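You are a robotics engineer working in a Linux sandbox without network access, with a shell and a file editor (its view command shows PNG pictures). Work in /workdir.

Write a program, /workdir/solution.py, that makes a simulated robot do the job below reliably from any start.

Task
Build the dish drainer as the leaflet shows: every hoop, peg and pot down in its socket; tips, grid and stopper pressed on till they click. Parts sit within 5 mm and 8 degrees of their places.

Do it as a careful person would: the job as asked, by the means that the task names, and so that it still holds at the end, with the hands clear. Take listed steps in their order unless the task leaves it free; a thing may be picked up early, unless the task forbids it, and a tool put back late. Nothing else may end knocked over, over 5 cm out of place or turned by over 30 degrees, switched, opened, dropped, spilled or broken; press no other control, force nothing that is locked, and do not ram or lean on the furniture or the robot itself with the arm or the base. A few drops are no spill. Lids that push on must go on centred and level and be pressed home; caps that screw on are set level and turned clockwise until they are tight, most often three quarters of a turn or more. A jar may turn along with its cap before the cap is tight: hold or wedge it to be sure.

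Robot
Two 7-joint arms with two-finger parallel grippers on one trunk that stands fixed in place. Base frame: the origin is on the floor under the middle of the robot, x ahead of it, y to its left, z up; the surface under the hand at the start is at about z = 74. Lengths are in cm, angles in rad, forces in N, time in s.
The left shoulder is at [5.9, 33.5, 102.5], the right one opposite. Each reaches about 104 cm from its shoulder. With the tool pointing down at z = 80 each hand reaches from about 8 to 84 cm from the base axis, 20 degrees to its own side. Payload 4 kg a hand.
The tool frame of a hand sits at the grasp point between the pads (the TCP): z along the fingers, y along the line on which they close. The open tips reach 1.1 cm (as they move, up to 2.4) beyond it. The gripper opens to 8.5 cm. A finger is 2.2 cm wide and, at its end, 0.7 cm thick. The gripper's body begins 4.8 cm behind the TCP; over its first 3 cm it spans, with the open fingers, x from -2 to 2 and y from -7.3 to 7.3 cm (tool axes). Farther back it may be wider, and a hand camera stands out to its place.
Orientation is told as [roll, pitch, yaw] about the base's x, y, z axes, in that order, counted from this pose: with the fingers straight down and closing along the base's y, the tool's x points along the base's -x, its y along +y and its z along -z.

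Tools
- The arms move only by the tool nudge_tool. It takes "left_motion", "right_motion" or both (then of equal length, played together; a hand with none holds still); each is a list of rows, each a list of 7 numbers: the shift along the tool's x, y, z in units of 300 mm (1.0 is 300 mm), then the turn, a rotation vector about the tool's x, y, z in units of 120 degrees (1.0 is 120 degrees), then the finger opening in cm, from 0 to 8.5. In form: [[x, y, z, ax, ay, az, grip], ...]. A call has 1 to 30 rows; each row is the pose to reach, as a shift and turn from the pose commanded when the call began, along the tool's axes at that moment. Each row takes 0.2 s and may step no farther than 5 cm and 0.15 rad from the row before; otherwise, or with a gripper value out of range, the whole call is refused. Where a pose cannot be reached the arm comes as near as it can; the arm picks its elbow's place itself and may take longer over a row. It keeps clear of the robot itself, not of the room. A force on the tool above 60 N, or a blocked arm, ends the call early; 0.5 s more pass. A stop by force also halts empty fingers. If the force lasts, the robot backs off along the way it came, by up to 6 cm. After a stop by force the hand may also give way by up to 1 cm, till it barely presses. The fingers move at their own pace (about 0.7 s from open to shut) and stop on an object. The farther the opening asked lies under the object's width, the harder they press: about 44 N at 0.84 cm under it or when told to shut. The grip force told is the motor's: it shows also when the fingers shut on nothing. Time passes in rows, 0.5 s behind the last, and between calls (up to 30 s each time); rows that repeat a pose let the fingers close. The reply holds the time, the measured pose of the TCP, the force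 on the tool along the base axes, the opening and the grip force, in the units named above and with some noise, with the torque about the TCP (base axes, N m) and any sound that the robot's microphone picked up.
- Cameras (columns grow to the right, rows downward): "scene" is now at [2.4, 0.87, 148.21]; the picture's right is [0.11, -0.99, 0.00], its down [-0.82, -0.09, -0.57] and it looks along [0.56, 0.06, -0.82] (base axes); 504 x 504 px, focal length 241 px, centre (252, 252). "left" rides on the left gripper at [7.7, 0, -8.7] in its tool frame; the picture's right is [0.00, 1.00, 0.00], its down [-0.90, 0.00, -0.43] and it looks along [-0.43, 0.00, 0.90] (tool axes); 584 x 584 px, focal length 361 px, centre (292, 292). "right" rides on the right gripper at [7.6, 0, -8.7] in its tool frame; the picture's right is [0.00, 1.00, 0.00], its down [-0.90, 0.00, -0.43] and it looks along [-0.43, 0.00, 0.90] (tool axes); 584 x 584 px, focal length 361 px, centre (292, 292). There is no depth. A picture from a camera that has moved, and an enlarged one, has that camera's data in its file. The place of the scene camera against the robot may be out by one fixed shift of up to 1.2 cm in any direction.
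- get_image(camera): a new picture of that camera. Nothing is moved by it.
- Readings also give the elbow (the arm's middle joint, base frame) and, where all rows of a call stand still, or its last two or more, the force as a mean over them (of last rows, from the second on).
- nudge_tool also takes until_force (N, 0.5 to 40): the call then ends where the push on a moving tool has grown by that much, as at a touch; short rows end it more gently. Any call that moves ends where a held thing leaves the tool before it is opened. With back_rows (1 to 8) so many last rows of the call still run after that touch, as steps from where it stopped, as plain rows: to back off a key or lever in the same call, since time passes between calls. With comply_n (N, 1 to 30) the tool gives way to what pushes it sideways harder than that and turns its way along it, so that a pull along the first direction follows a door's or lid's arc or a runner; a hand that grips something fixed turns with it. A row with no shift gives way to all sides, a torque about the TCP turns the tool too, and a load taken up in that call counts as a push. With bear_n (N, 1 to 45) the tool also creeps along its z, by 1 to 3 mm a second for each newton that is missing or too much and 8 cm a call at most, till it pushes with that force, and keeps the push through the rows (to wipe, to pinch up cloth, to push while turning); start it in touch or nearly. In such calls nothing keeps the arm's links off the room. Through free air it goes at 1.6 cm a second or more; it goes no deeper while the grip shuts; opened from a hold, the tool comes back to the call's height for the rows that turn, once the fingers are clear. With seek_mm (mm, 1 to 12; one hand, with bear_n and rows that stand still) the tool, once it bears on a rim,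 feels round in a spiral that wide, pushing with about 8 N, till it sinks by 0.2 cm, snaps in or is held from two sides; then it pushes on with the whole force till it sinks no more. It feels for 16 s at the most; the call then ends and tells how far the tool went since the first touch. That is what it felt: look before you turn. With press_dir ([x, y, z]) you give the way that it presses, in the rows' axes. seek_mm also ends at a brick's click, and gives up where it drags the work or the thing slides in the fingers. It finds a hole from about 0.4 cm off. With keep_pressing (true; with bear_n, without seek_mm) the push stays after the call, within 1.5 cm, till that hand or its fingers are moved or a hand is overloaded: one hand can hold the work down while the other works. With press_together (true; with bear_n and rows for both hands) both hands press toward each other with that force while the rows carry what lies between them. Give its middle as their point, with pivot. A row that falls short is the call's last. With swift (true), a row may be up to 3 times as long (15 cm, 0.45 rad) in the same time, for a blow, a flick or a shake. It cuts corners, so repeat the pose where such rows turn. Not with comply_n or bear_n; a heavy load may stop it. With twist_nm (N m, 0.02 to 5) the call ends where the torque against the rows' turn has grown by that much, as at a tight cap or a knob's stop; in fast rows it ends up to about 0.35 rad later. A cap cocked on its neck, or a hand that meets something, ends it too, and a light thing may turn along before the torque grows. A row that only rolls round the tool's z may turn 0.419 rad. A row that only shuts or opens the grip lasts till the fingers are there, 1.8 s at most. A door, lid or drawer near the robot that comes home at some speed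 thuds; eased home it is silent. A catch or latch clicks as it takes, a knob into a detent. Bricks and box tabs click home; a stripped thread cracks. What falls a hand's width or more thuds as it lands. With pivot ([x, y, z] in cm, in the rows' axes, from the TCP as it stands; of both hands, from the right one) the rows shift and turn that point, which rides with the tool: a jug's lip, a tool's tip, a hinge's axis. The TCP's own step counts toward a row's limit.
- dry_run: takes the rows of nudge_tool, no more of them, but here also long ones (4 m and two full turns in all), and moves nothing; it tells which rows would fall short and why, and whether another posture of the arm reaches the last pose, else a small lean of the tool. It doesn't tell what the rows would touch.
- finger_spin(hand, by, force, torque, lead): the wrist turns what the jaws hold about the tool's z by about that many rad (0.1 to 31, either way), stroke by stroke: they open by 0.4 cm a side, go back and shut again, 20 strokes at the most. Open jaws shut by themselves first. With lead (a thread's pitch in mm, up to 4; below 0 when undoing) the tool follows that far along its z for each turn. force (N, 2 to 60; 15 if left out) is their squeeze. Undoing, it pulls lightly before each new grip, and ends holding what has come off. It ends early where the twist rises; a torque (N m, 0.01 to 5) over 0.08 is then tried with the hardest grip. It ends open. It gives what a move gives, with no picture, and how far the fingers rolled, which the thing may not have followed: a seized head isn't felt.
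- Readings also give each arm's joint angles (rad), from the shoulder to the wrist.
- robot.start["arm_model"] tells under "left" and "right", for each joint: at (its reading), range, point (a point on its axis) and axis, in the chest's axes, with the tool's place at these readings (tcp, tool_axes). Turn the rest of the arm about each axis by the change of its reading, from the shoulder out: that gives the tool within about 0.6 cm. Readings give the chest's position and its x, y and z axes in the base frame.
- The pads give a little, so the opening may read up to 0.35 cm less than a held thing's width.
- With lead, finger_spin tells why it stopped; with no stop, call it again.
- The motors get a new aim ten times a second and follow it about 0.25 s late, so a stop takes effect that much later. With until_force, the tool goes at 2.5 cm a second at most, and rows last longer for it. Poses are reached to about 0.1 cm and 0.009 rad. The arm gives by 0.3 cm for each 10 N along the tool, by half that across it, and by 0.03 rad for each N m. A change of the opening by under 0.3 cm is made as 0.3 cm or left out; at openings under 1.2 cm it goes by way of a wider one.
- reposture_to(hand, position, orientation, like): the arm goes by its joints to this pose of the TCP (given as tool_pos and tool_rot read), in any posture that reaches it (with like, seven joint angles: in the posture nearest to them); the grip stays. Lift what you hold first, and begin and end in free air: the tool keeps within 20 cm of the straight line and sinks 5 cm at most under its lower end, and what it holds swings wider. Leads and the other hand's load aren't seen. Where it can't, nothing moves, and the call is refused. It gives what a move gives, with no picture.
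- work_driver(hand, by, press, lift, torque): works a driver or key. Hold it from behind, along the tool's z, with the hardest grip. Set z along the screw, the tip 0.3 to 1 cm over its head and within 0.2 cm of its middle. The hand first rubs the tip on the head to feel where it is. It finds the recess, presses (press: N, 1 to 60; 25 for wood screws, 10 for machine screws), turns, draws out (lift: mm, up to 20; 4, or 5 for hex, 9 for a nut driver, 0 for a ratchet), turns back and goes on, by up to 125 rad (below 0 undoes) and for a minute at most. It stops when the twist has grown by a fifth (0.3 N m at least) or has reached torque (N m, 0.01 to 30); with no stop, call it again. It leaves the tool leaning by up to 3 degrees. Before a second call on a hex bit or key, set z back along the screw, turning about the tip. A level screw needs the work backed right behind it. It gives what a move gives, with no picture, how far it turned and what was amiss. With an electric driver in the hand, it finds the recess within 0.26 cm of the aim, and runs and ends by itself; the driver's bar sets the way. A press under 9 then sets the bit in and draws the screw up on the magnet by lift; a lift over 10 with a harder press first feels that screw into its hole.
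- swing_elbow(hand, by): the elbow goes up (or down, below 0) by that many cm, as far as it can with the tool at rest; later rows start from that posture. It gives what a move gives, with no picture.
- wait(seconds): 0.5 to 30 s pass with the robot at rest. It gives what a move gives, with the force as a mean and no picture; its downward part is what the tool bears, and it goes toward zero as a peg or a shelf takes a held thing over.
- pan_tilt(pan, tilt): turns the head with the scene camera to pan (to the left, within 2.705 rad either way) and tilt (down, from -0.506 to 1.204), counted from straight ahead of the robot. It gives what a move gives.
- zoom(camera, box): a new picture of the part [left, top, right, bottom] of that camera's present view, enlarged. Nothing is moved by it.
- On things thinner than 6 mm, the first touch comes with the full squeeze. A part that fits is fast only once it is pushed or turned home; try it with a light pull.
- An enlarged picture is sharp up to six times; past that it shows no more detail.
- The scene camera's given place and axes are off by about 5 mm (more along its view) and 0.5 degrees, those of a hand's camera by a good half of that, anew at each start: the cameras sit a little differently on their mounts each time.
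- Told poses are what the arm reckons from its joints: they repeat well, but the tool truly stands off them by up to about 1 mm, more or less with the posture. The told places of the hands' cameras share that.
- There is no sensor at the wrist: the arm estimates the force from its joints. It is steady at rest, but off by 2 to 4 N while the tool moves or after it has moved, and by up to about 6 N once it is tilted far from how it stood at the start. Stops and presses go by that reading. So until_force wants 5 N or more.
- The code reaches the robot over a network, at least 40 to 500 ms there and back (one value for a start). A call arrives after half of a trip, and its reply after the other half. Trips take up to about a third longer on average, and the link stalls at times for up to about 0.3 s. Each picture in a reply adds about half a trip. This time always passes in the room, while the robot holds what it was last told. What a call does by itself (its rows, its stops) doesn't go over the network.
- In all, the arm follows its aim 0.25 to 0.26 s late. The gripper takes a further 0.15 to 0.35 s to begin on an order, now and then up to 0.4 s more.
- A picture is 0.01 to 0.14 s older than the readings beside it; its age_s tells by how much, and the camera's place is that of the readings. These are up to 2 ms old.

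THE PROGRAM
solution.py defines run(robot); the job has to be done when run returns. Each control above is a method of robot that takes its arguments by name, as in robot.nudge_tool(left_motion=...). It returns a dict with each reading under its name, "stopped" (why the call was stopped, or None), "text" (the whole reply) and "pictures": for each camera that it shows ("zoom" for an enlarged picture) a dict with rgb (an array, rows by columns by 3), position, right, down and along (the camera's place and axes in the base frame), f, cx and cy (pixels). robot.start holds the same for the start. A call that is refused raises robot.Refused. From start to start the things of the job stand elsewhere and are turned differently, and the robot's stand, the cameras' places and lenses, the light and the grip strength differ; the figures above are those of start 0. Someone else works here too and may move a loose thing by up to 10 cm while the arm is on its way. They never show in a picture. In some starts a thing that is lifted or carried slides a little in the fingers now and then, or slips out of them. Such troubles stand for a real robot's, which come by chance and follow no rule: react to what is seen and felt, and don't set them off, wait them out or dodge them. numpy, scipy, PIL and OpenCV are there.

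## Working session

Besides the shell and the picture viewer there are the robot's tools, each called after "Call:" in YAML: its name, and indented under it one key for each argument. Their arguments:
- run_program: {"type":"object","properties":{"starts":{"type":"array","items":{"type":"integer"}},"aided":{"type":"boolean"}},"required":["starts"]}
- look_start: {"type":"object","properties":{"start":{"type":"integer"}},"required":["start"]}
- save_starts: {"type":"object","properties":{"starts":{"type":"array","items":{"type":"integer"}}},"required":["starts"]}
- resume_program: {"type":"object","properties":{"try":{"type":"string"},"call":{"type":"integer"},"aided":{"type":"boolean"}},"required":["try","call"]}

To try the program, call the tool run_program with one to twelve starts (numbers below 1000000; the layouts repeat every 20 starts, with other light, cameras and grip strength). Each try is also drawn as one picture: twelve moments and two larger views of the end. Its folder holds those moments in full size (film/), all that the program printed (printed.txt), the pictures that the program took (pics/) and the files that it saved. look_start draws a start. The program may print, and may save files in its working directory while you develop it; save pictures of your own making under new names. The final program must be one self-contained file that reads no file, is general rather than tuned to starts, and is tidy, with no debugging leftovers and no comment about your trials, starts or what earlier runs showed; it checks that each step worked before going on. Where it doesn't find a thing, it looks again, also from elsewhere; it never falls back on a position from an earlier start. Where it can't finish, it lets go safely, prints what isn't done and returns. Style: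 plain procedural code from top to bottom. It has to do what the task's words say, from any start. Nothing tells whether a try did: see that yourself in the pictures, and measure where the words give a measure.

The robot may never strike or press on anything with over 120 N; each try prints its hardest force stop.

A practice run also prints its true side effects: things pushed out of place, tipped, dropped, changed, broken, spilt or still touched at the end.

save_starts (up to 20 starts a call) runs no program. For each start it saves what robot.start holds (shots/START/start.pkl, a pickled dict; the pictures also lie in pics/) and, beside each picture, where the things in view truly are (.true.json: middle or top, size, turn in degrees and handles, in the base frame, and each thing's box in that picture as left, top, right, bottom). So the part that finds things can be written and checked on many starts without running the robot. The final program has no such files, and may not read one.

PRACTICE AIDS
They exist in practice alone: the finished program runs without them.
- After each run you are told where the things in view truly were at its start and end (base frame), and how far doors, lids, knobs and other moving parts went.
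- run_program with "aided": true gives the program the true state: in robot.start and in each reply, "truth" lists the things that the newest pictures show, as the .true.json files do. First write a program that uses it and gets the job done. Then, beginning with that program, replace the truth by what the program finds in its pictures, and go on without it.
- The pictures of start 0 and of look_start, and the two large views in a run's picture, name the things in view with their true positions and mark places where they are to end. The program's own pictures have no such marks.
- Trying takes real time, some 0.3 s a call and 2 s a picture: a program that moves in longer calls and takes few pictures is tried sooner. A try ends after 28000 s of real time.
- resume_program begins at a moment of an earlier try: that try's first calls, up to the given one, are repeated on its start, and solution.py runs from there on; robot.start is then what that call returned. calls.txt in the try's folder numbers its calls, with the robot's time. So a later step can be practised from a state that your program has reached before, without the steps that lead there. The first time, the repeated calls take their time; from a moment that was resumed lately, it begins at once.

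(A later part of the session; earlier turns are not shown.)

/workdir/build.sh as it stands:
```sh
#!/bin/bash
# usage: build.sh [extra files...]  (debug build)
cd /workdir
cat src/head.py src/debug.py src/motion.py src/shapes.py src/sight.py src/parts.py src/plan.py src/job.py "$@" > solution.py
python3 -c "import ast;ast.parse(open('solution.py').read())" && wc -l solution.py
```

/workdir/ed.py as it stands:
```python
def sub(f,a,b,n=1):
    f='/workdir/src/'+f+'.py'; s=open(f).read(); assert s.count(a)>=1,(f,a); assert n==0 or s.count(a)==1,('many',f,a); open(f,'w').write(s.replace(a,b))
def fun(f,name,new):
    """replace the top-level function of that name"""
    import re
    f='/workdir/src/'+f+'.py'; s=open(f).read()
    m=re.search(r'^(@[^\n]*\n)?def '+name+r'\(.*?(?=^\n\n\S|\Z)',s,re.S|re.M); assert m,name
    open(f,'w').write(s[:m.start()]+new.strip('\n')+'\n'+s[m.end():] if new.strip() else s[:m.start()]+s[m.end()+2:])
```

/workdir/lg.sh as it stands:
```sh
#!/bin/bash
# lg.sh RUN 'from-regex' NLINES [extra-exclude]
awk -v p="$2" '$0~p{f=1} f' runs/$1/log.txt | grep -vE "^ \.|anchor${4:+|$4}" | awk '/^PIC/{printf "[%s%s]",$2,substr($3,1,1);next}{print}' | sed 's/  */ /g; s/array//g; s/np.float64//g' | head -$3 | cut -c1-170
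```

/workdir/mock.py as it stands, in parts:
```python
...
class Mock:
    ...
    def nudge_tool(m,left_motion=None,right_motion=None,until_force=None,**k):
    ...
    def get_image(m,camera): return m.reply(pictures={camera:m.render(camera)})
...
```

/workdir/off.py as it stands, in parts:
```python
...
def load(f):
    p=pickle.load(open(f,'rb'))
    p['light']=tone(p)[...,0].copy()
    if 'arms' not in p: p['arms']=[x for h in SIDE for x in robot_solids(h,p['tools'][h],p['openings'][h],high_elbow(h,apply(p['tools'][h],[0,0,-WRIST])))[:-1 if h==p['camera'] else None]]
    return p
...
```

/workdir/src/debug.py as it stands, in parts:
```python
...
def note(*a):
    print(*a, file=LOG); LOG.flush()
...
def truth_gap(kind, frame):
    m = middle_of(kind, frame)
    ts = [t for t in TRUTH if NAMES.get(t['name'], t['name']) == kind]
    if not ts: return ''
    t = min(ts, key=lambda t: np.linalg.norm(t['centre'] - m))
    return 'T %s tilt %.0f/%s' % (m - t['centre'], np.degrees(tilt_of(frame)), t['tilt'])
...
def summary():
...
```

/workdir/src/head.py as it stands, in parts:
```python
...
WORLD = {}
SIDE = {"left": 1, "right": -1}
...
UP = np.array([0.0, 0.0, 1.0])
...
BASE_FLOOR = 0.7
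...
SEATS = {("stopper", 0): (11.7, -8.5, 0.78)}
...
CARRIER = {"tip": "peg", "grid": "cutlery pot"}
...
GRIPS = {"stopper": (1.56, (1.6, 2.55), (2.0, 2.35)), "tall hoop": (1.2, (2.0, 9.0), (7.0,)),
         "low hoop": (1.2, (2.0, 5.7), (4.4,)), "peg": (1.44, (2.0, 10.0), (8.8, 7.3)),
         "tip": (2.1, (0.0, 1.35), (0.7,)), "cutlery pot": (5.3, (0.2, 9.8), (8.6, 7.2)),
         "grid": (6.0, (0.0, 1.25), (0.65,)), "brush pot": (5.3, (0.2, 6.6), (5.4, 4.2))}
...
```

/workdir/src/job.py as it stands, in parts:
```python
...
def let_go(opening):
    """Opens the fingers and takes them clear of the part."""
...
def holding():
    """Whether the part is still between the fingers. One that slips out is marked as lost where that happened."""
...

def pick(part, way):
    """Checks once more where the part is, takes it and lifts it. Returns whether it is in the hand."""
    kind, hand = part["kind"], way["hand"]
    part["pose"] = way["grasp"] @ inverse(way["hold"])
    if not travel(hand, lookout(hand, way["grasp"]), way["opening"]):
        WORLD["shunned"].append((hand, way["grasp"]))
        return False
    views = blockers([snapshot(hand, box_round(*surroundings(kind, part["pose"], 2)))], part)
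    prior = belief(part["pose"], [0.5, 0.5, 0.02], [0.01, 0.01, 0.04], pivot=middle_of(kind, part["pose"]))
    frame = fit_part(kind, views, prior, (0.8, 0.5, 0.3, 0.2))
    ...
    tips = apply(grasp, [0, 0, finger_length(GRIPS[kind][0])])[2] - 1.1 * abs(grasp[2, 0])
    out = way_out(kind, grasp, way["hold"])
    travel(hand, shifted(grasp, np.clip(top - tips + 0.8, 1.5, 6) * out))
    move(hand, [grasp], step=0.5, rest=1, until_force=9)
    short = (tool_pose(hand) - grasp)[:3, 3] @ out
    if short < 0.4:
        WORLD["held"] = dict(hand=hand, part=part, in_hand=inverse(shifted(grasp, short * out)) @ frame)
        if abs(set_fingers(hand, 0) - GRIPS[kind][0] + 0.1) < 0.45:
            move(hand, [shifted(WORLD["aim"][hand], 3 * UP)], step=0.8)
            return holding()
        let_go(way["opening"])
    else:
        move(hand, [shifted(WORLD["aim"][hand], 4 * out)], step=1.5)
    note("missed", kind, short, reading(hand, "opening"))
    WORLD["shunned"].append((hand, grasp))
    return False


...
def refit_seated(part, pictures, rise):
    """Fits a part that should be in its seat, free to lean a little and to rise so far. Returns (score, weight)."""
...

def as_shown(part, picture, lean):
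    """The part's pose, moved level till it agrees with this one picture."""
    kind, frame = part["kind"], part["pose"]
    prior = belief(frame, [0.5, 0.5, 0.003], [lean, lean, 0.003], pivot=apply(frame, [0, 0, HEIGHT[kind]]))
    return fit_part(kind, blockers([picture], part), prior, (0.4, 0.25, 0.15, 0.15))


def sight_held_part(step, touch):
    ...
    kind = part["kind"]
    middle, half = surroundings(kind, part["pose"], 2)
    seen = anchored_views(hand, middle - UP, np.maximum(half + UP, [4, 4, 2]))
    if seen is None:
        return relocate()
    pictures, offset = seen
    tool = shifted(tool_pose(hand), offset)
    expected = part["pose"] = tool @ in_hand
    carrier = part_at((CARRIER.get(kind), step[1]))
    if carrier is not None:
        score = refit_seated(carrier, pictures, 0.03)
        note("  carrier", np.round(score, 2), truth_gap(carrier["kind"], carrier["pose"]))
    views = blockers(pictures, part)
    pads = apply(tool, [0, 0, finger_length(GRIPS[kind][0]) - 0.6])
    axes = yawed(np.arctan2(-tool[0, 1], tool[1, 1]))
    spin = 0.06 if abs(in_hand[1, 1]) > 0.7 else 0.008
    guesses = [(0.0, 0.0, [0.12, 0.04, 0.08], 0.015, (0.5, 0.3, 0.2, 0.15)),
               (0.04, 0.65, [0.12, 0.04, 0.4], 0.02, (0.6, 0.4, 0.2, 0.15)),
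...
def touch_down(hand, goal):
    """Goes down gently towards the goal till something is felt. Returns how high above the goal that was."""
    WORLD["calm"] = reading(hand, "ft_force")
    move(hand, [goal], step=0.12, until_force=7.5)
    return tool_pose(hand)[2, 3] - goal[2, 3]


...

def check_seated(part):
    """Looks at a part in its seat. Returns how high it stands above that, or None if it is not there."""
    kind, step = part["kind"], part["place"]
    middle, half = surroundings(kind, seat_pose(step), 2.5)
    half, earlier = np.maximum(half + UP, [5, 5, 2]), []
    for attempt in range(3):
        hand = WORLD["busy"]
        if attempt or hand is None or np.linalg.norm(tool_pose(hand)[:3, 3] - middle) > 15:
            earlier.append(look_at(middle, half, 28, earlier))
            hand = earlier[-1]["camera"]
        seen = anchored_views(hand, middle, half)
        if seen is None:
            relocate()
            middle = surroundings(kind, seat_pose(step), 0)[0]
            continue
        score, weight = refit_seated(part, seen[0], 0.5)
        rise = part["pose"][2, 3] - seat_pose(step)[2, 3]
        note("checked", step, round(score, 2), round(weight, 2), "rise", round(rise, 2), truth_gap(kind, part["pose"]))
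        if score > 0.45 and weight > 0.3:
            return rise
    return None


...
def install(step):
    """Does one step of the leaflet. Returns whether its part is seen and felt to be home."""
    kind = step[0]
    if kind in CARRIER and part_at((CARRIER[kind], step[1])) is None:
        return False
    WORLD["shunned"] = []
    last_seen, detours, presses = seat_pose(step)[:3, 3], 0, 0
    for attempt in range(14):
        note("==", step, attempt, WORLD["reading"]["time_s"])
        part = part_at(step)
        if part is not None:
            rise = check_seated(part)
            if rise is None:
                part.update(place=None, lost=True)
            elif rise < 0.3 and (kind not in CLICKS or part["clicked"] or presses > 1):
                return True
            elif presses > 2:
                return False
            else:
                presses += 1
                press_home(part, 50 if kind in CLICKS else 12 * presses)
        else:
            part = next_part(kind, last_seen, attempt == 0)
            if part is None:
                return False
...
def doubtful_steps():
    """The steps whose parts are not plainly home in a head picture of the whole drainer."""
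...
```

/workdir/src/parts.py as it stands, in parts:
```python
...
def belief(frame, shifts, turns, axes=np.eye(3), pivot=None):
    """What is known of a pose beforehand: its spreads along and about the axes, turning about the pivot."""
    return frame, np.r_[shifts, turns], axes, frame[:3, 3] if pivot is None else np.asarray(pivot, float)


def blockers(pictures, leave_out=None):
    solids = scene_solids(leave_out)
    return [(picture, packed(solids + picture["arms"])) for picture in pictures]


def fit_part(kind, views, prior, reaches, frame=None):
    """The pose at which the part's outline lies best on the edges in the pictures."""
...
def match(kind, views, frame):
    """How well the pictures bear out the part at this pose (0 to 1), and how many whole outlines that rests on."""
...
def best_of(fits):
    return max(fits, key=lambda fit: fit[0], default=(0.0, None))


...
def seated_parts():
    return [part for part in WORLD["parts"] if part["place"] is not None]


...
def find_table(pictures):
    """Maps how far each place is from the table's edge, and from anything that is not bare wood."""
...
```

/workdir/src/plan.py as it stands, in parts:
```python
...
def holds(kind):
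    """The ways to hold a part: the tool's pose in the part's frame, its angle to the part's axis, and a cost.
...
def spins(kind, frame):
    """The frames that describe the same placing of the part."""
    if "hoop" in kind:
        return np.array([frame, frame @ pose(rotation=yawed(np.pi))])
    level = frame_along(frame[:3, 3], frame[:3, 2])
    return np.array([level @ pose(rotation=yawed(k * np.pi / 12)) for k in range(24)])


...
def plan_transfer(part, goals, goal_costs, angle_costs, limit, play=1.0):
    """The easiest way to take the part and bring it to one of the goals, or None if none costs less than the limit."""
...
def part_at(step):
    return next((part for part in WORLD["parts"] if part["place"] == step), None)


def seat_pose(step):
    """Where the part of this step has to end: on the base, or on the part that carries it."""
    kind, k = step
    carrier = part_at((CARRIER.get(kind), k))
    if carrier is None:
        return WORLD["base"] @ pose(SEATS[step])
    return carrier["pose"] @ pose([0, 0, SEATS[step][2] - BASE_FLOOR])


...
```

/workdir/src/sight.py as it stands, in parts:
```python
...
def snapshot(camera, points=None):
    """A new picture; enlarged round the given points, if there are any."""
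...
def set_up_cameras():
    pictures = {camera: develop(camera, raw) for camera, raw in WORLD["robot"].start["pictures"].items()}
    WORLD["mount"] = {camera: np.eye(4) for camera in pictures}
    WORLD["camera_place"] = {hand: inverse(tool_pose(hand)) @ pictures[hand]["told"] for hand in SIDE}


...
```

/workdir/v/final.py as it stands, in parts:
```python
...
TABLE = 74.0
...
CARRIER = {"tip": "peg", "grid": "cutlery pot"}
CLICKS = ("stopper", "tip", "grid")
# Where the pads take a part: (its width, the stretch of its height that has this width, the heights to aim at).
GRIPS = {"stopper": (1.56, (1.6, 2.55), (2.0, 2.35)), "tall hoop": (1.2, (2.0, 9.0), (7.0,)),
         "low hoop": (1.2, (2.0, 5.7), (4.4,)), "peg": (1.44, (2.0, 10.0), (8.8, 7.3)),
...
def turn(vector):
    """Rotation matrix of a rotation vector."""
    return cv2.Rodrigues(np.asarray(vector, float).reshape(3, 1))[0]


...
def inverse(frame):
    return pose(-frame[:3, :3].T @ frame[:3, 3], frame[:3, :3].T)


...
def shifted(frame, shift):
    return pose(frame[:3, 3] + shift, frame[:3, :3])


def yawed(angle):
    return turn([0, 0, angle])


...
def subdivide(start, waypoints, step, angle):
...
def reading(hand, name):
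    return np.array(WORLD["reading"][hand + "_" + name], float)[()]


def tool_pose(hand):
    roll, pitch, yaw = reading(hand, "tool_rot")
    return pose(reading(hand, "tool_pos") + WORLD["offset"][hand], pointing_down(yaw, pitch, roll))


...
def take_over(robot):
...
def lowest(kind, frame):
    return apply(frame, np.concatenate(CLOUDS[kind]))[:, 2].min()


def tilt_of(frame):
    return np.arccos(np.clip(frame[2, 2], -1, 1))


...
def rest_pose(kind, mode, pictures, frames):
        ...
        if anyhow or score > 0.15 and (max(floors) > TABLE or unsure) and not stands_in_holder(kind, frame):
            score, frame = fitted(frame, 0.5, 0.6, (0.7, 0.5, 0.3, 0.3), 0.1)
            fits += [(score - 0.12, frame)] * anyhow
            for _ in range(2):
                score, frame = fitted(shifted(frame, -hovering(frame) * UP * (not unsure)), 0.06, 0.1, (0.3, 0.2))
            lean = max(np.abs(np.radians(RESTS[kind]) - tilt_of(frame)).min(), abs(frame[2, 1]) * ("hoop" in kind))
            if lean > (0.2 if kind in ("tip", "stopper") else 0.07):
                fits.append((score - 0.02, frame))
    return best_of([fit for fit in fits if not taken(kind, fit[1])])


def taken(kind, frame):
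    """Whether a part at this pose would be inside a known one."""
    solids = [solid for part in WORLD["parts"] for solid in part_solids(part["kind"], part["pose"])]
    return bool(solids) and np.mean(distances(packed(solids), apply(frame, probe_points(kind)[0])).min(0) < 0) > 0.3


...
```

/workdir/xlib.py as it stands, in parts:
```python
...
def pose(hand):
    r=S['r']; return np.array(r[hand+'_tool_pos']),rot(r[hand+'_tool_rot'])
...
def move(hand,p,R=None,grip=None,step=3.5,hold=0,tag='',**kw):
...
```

```bash
cd /workdir; cat > e3.py <<'EOF'
from ed import *
sub('head','''CLICKS = ("stopper", "tip", "grid")
''','''CLICKS = ("stopper", "tip", "grid")
ASKEW = 0.11
''')
sub('job','''def as_shown(''','''def knocked_askew(part, pictures):
    """Whether a pot or a peg sits askew in its socket; its pose is then up to date."""
    kind, seat = part["kind"], shifted(seat_pose(part["place"]), 0.3 * UP)
    views = blockers(pictures, part)
    prior = belief(seat, [0.15, 0.15, 0.3], [0.2, 0.2, 0.005])
    leaning = [seat @ pose(rotation=turn(0.15 * yawed(k * np.pi / 3)[0])) for k in range(6)]
    fits = [fit_part(kind, views, prior, (0.9, 0.6, 0.4, 0.2), frame) for frame in leaning]
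    score, frame = best_of([(match(kind, views, frame)[0], frame) for frame in fits])
    note("  askew?", kind, round(score, 2), truth_gap(kind, frame))
    if score > 0.55 and tilt_of(frame) > ASKEW:
        part["pose"] = frame
    return part["pose"] is frame


def as_shown(''')
sub('job','''        score, weight = refit_seated(part, seen[0], 0.5)
''','''        score, weight = refit_seated(part, seen[0], 0.5)
        lowermost = carrier_of(step) or part
        if score < 0.6 and lowermost["kind"] in ("peg", "cutlery pot", "brush pot") and knocked_askew(lowermost, seen[0]):
            score, weight = (1.0, 1.0) if lowermost is part else refit_seated(part, seen[0], 0.5)
''')
sub('job','''    carrier = part_at((CARRIER.get(kind), step[1]))
''','''    carrier = carrier_of(step)
''')
sub('job','''    if kind in CARRIER and part_at((CARRIER[kind], step[1])) is None:''','''    if kind in CARRIER and carrier_of(step) is None:''')
fun('plan','seat_pose','''def carrier_of(step):
    return part_at((CARRIER.get(step[0]), step[1]))


def seat_pose(step):
    """Where the part of this step has to end: on the base, or on the part that carries it."""
    carrier = carrier_of(step)
    if carrier is None:
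        return WORLD["base"] @ pose(SEATS[step])
    return carrier["pose"] @ pose([0, 0, SEATS[step][2] - BASE_FLOOR])
''')
sub('job','''def pick(part, way):
    """Checks once more where the part is, takes it and lifts it. Returns whether it is in the hand."""''','''def pick(part, way, lift=3.0):
    """Checks once more where the part is, takes it and lifts it. Returns whether it is in the hand."""''')
sub('job','''            move(hand, [shifted(WORLD["aim"][hand], 3 * UP)], step=0.8)
            return holding()''','''            move(hand, [shifted(WORLD["aim"][hand], lift * UP)], step=0.8)
            return holding()''')
sub('job','''def check_seated(part):''','''def stand_up(part):
    """Takes hold of a part that sits askew in its socket, or of what is pressed on it, and sets it straight."""
    rider = next((other for other in seated_parts() if carrier_of(other["place"]) is part), None)
    if rider is not None:
        part, rider["pose"] = rider, seat_pose(rider["place"])
    kind, upright = part["kind"], WORLD["base"] @ pose(SEATS[part["place"]])
    angles = np.abs(holds(kind)[1])
    way = plan_transfer(part, spins(kind, upright), np.zeros(1), np.where(angles > 0.9, np.inf, angles), 20)
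    note("STAND UP", kind, way and way["hand"])
    if way is None or not pick(part, way, 0.0):
        return
    straight = pose(upright[:3, 3], turn(np.cross(part["pose"][:3, 2], UP)) @ part["pose"][:3, :3])
    end = straight @ inverse(WORLD["held"]["in_hand"])
    move(way["hand"], subdivide(WORLD["aim"][way["hand"]], [shifted(end, 0.5 * UP)], 0.3, 0.03), until_force=25)
    touch_down(way["hand"], shifted(end, -0.4 * UP))
    let_go(GRIPS[kind][0] + 0.6)
    for member in filter(None, (carrier_of(part["place"]), part)):
        member["pose"] = seat_pose(member["place"])


def check_seated(part):''')
sub('job','''                part.update(place=None, lost=True)
            elif rise < 0.3''','''                part.update(place=None, lost=True)
            elif tilt_of((carrier_of(step) or part)["pose"]) > ASKEW and "hoop" not in kind and kind != "stopper":
                stand_up(part)
            elif rise < 0.3''')
EOF
python3 e3.py
cat > resume.py <<'EOF'

def load_world(robot, path):
    pictures = {c: robot.get_image(camera=c)["pictures"][c] for c in ("scene", "left", "right")}
    start = dict(robot.wait(seconds=0.5)); start["pictures"] = pictures; start['truth'] = []; robot.start = start
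    take_over(robot); set_up_cameras()
    w = pickle.load(open(path, 'rb'))['world']
    WORLD.update({k: w[k] for k in ('base', 'mount', 'grey', 'boards', 'leaflet', 'offset', 'parts')})
    WORLD['head'] = snapshot('scene'); find_table([WORLD['head']]); WORLD.update(ends=w['ends'], unexplored=False)
    WORLD['aim'] = {h: tool_pose(h) for h in SIDE}; WORLD['opening'] = {h: float(np.clip(reading(h, 'opening'), 0, 8.5)) for h in SIDE}
    return w
EOF
cat > x2.py <<'EOF'

CAP = 1e9
def run(robot):
    robot.nudge_tool(right_motion=[[0, 0, 0, 0, 0, 0, 6.6]] * 2); robot.nudge_tool(right_motion=[[0, 0, dz / 30, 0, 0, 0, 6.6] for dz in (-1, -2.33, -3.67, -5)])
    load_world(robot, '/workdir/runs/021_start110/p225.pkl'); WORLD['busy'] = 'right'
    print(install(('grid', 0)), install(('brush pot', 0)), doubtful_steps()); summary()
EOF
./build.sh resume.py x2.py
```

```text
2335 solution.py
```

Call:
resume_program:
  try: "021_start110"
  call: 654
  aided: true

```text
start 110: the program ran to its end; ended at 2029 s after 292 calls; force stops 0; side effects: none; picture: runs/026_start110/film.png
truly, at the start (base frame, cm): drainer base middle [52.8, -1.7, 75.3], turned -90.0 degrees; tall hoop middle [46.0, 36.0, 80.6], turned -90.0 degrees; tall hoop middle [61.0, 36.0, 80.6], turned -90.0 degrees; tall hoop middle [46.0, 28.5, 80.6], turned -90.0 degrees; low hoop middle [61.0, 28.5, 78.9], turned -90.0 degrees; low hoop middle [46.0, 21.0, 78.9], turned -90.0 degrees; low hoop middle [61.0, 21.0, 78.9], turned -90.0 degrees; glass peg middle [42.0, -34.5, 80.2], turned -90.0 degrees; glass peg middle [48.2, -34.5, 80.2], turned -90.0 degrees; glass peg middle [54.4, -34.5, 80.2], turned -90.0 degrees; cutlery pot middle [71.8, -38.7, 79.3], turned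 -101.0 degrees; brush pot middle [67.7, -30.1, 78.1], turned -54.0 degrees; peg tip middle [58.5, -30.2, 75.7], turned -163.0 degrees; peg tip middle [56.9, -22.9, 75.7], turned 2.0 degrees; peg tip middle [51.2, -19.3, 74.9], turned -164.0 degrees; cutlery grid middle [53.6, -44.8, 75.4], turned -164.0 degrees
truly, at the end (base frame, cm): drainer base middle [52.9, -1.9, 75.3], turned -90.0 degrees; tall hoop middle [56.9, 4.9, 80.5], turned -90.0 degrees; tall hoop middle [56.9, 8.4, 80.5], turned 90.0 degrees; tall hoop middle [56.9, 11.9, 80.5], turned -90.0 degrees; low hoop middle [56.9, -5.6, 78.8], turned -90.0 degrees; low hoop middle [56.9, -2.1, 78.8], turned -90.0 degrees; low hoop middle [56.9, 1.4, 78.8], turned -90.0 degrees; glass peg middle [45.1, 10.6, 80.1], turned -37.0 degrees; glass peg middle [45.1, 3.1, 80.1], turned -38.0 degrees; glass peg middle [45.1, -4.4, 80.1], turned -44.0 degrees; cutlery pot middle [59.0, -13.6, 80.0], turned -101.0 degrees; brush pot middle [51.6, -13.5, 78.0], turned -30.0 degrees; peg tip middle [45.1, -4.4, 85.6], turned -131.0 degrees; peg tip middle [45.1, 3.1, 85.7], turned 32.0 degrees; peg tip middle [45.1, 10.6, 85.6], turned -73.0 degrees; cutlery grid middle [58.1, -13.6, 84.6], turned -158.0 degrees
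False True [('cutlery pot', 0), ('grid', 0)]
```

```bash
cd /workdir; ./lg.sh 026_start110 "== .'grid" 22 'fit |elbow|in place' | cut -c1-170
```

```text
== ('grid', 0) 0 1141.5
[2s][3r] askew? cutlery pot 0.6 T [ 0.62 -0.03 -0.09] tilt 2/11
checked ('grid', 0) 0.18 1.93 rise 1.44 T [1.66 0.17 1.11] tilt 1/11
[4r][5s][6r] askew? cutlery pot 0.54 T [ 0.06 0.1 -0.21] tilt 10/11
checked ('grid', 0) 0.08 2.0 rise -0.63 T [ 1.7 0.17 -0.95] tilt 1/11
[7r][8s][9r] askew? cutlery pot 0.51 T [ 0.06 0.07 -0.5 ] tilt 11/11
checked ('grid', 0) 0.09 2.0 rise -0.6 T [ 1.7 0.14 -0.92] tilt 1/11
== ('grid', 0) 1 1152.6
hunt grid [ 59.8 -13.46 83.68]
[10s][11s][12s][13s][14s][15s][16s][17s][18s][19s]base [0.11, 0.17] 1
[20r][21r][22s]examined grid [-0.02, -0.02, -0.02] [ 61.27 -17.11 78.9 ] 90 T [ 3.17 -3.51 -5.7 ] tilt 90/11
[23r][24r][25s]examined grid [-0.27, 0.39, 0.46] [57.52 -5.32 77.78] 87 T [-0.58 8.28 -6.82] tilt 87/11
[26r][27r][28s]examined grid [0.4, 0.04, -0.22, 0.41, 0.46] [55.45 -5.8 78.4 ] 96 T [-2.65 7.8 -6.2 ] tilt 96/11
[29r][30r][31s]examined grid [-0.32, 0.36, 0.3] [57.11 -3.43 74.33] 95 T [ -0.99 10.17 -10.27] tilt 95/11
[32r][33l][34s]examined grid [0.03, -0.28, -0.19, 0.43, 0.43] [57.05 -7.47 76.07] 103 T [-1.05 6.13 -8.53] tilt 103/11
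[35l][36r][37s]examined grid [0.0, 0.26, 0.15] [ 55.36 -13.22 78.15] 156 T [-2.74 0.38 -6.45] tilt 156/11
[38r][39r][40r][41r][42s]examined grid [-0.29, 0.48, 0.28] [57.68 -5.34 77.71] 93 T [-0.42 8.26 -6.89] tilt 93/11
[43r][44r][45s]examined grid [0.38, 0.14, -0.27, 0.41, 0.27] [55.31 -5.72 78.4 ] 90 T [-2.79 7.88 -6.2 ] tilt 90/11
[46r][47r][48s]examined grid [-0.29, 0.33, 0.3] [57.35 -7.08 77.71] 106 T [-0.75 6.52 -6.89] tilt 106/11
[49r][50r][51r][52r][53s]examined grid [0.0, 0.33, 0.32] [ 56.94 -12.3 81.37] 71 T [-1.16 1.3 -3.23] tilt 71/11
[54l][55l][56s]examined grid [0.03, 0.22, 0.26] [49.62 66.51 75.83] 155 T [-8.48 80.11 -8.77] tilt 155/11
[57r][58r][59l][60l][61s]examined grid [0.04, 0.25, 0.23] [49.64 66.72 76.07] 150 T [-8.46 80.32 -8.53] tilt 150/11
```

```bash
cd /workdir; cat > e4.py <<'EOF'
from ed import *
sub('head','ASKEW = 0.11\n','')
fun('job','knocked_askew','''def stack_of(part):
    """The lowest and the highest of the parts that are pressed together with this one."""
    rider = next((other for other in seated_parts() if carrier_of(other["place"]) is part), part)
    return carrier_of(part["place"]) or part, rider


def knocked_askew(part, pictures):
    """Whether a pot or a peg, with what is pressed on it, sits askew in its socket. Their poses are then up to date."""
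    bottom, top = stack_of(part)
    foot, up = shifted(seat_pose(bottom["place"]), 0.3 * UP), pose([0, 0, SEATS[top["place"]][2] - BASE_FLOOR])
    views = blockers(pictures, top)
    prior = belief(foot @ up, [0.15, 0.15, 0.3], [0.2, 0.2, 0.005], pivot=foot[:3, 3])
    leaning = [foot @ pose(rotation=turn(0.17 * yawed(k * np.pi / 4)[0])) @ up for k in range(8)]
    fits = [fit_part(top["kind"], views, prior, (0.9, 0.6, 0.4, 0.2), frame) for frame in leaning]
    score, frame = best_of([(match(top["kind"], views, frame)[0], frame) for frame in fits])
    note("  askew?", top["kind"], round(score, 2), truth_gap(top["kind"], frame))
    if score < 0.55 or tilt_of(frame) < 0.11:
        return False
    bottom["pose"], top["pose"] = frame @ inverse(up), frame
    return True
''')
sub('job','''        lowermost = carrier_of(step) or part
        if score < 0.6 and lowermost["kind"] in ("peg", "cutlery pot", "brush pot") and knocked_askew(lowermost, seen[0]):
            score, weight = (1.0, 1.0) if lowermost is part else refit_seated(part, seen[0], 0.5)
''','''        part["askew"] = score < 0.6 and "hoop" not in kind and kind != "stopper" and knocked_askew(part, seen[0])
''')
sub('job','''        if score > 0.45 and weight > 0.3:
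            return rise''','''        if score > 0.45 and weight > 0.3 or part["askew"]:
            return rise''')
sub('job','''    rider = next((other for other in seated_parts() if carrier_of(other["place"]) is part), None)
    if rider is not None:
        part, rider["pose"] = rider, seat_pose(rider["place"])
    kind''','''    bottom, part = stack_of(part)
    kind''')
sub('job','''    for member in filter(None, (carrier_of(part["place"]), part)):''','''    for member in (bottom, part):''')
sub('job','''            elif tilt_of((carrier_of(step) or part)["pose"]) > ASKEW and "hoop" not in kind and kind != "stopper":''','''            elif part["askew"]:''')
sub('job','''    """Looks at a part in its seat. Returns how high it stands above that, or None if it is not there."""''','''    """Looks at a part in its seat and notes if it is askew. Returns how high it stands, or None if it is not there."""''')
EOF
python3 e4.py; sed -i 's/^CAP = 1e9/CAP = 1300/' x2.py; ./build.sh resume.py x2.py
```

```text
2338 solution.py
```

Call:
resume_program:
  try: "021_start110"
  call: 654
  aided: true

```text
start 110: the program ran to its end; ended at 1204 s after 48 calls; force stops 0; side effects: none; picture: runs/027_start110/film.png
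truly, at the start (base frame, cm): drainer base middle [52.8, -1.7, 75.3], turned -90.0 degrees; tall hoop middle [46.0, 36.0, 80.6], turned -90.0 degrees; tall hoop middle [61.0, 36.0, 80.6], turned -90.0 degrees; tall hoop middle [46.0, 28.5, 80.6], turned -90.0 degrees; low hoop middle [61.0, 28.5, 78.9], turned -90.0 degrees; low hoop middle [46.0, 21.0, 78.9], turned -90.0 degrees; low hoop middle [61.0, 21.0, 78.9], turned -90.0 degrees; glass peg middle [42.0, -34.5, 80.2], turned -90.0 degrees; glass peg middle [48.2, -34.5, 80.2], turned -90.0 degrees; glass peg middle [54.4, -34.5, 80.2], turned -90.0 degrees; cutlery pot middle [71.8, -38.7, 79.3], turned -101.0 degrees; brush pot middle [67.7, -30.1, 78.1], turned -54.0 degrees; peg tip middle [58.5, -30.2, 75.7], turned -163.0 degrees; peg tip middle [56.9, -22.9, 75.7], turned 2.0 degrees; peg tip middle [51.2, -19.3, 74.9], turned -164.0 degrees; cutlery grid middle [53.6, -44.8, 75.4], turned -164.0 degrees
truly, at the end (base frame, cm): drainer base middle [52.9, -1.9, 75.3], turned -90.0 degrees; tall hoop middle [56.9, 4.9, 80.5], turned -90.0 degrees; tall hoop middle [56.9, 8.4, 80.5], turned 90.0 degrees; tall hoop middle [56.9, 11.9, 80.5], turned -90.0 degrees; low hoop middle [56.9, -5.6, 78.8], turned -90.0 degrees; low hoop middle [56.9, -2.1, 78.8], turned -90.0 degrees; low hoop middle [56.9, 1.4, 78.8], turned -90.0 degrees; glass peg middle [45.1, 10.6, 80.1], turned -37.0 degrees; glass peg middle [45.1, 3.1, 80.1], turned -38.0 degrees; glass peg middle [45.1, -4.4, 80.1], turned -44.0 degrees; cutlery pot middle [59.7, -13.5, 79.6], turned -102.0 degrees; brush pot middle [51.8, -13.5, 78.0], turned -63.0 degrees; peg tip middle [45.1, -4.4, 85.6], turned -131.0 degrees; peg tip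 middle [45.1, 3.1, 85.7], turned 32.0 degrees; peg tip middle [45.1, 10.6, 85.6], turned -73.0 degrees; cutlery grid middle [59.7, -13.5, 84.3], turned -159.0 degrees
True True []
```

```bash
cd /workdir; grep -v "PIC\|in place\|final\|anchor" runs/027_start110/log.txt | sed -E 's/ q \[[^]]*\]//; s/row [0-9]+ \((left|right) hand\): the force on the tool//' | head -24 | cut -c1-190
```

```text
table ends [-65. 105.]
== ('grid', 0) 0 1141.5
  askew? grid 0.83 T [ 0.04 -0.06 -0.14] tilt 12/11
checked ('grid', 0) 0.18 1.93 rise 0.0 T [ 0.04 -0.06 -0.14] tilt 12/11
STAND UP grid right
 . 1145.2 r [ 56.3  -13.79  95.62] e [0.03 0.02 0.02] [-1.  0.  3.] F [1.5, -0.9, -1.1] op 6.99   
before grasp grid [0.05 0.01 0.01] 0.93 1.0 T [ 0.09 -0.05 -0.13] tilt 12/11
 . 1147.1 r [ 57.95 -13.66  88.54] e [ 0.03  0.01 -0.01] [-1.  2.  5.] F [1.7, -0.8, -0.8] op 6.96   
 . 1149.3 r [ 57.87 -13.63  85.79] e [-0.05  0.04  0.02] [ 1.  1. -3.] F [0.6, -0.8, 0.4] op 6.96 {'until_force': 9}  
 . 1151.1 r [ 57.89 -13.62  85.75] e [-0.02  0.04 -0.03] [-1. -0. -3.] F [0.8, -0.8, 0.7] op 5.97   
 . 1152.1 r [ 57.89 -13.62  85.75] e [-0.01  0.03 -0.02] [-1. -0. -2.] F [0.8, -0.9, 0.8] op 5.97   
 . 1154.3 r [ 59.72 -13.43  86.13] e [ 0.02 -0.01  0.  ] [-2. -2. -2.] F [0.6, -3.4, -1.6] op 5.97 {'until_force': 25}  
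 . 1156.8 r [ 59.77 -13.44  85.46] e [ 0.07 -0.02  0.23] [-1. -2. -2.] F [0.5, -1.6, 4.6] op 5.97 {'until_force': 7.5}  
 . 1158.4 r [ 59.71 -13.43  85.21] e [-0.01 -0.   -0.07] [-1. -1. -1.] F [1.2, -1.5, 0.9] op 6.64   
 . 1160.1 r [ 59.72 -13.46  90.23] e [ 0.   -0.03 -0.04] [-0. -1. -1.] F [1.4, -0.2, -0.9] op 6.64   
== ('grid', 0) 1 1160.1
checked ('grid', 0) 0.77 1.92 rise -0.06 T [-0.05  0.06 -0.08] tilt 2/0
== ('brush pot', 0) 0 1160.1
 . 1164.3 r [ 61.83 -38.32  94.23] e [ 0.06 -0.02 -0.08] [2. 4. 0.] F [0.1, 0.8, 0.2] op 6.64   
 . 1167.4 r [ 63.18 -31.09  95.19] e [ 0.02 -0.07 -0.05] [5. 2. 5.] F [1.4, -0.6, -0.5] op 6.64   
 . 1170.0 r [ 64.38 -24.49  96.06] e [-0.    0.05 -0.03] [ 0.  0. -4.] F [1.0, -1.3, -0.3] op 6.64   
examined brush pot [0.98, 0.99] [ 67.84 -30.23  78.07] 0 T [ 0.14 -0.13 -0.03] tilt 0/0
way ('right', False, 0.2, 'lean', array([0., 0.]), 'to', 0)
 . 1174.0 r [ 67.81 -30.23  91.13] e [ 0.   -0.01 -0.1 ] [ 4. -2. -0.] F [0.5, -0.2, 0.4] op 6.35   
```

```bash
cd /workdir; cat > e5.py <<'EOF'
from ed import *
sub('parts','''    return best_of([fit for fit in fits if not taken(kind, fit[1])])''','''    return best_of([fit for fit in fits if lowest(kind, fit[1]) > TABLE - 1 and not taken(kind, fit[1])])''')
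EOF
python3 e5.py; python3 final.py v/final.py | tail -1; ./build.sh; cp -r src v/src_028; timeout 550 python3 mock.py 13 9 2>&1 | tail -3
```

```text
long: [] lines 2193
2322 solution.py
DROPPED peg [ 59.44 -16.19  82.39]
mock 13 sim 813 cpu 56 picks 23 seated 16
rss MB 234
```

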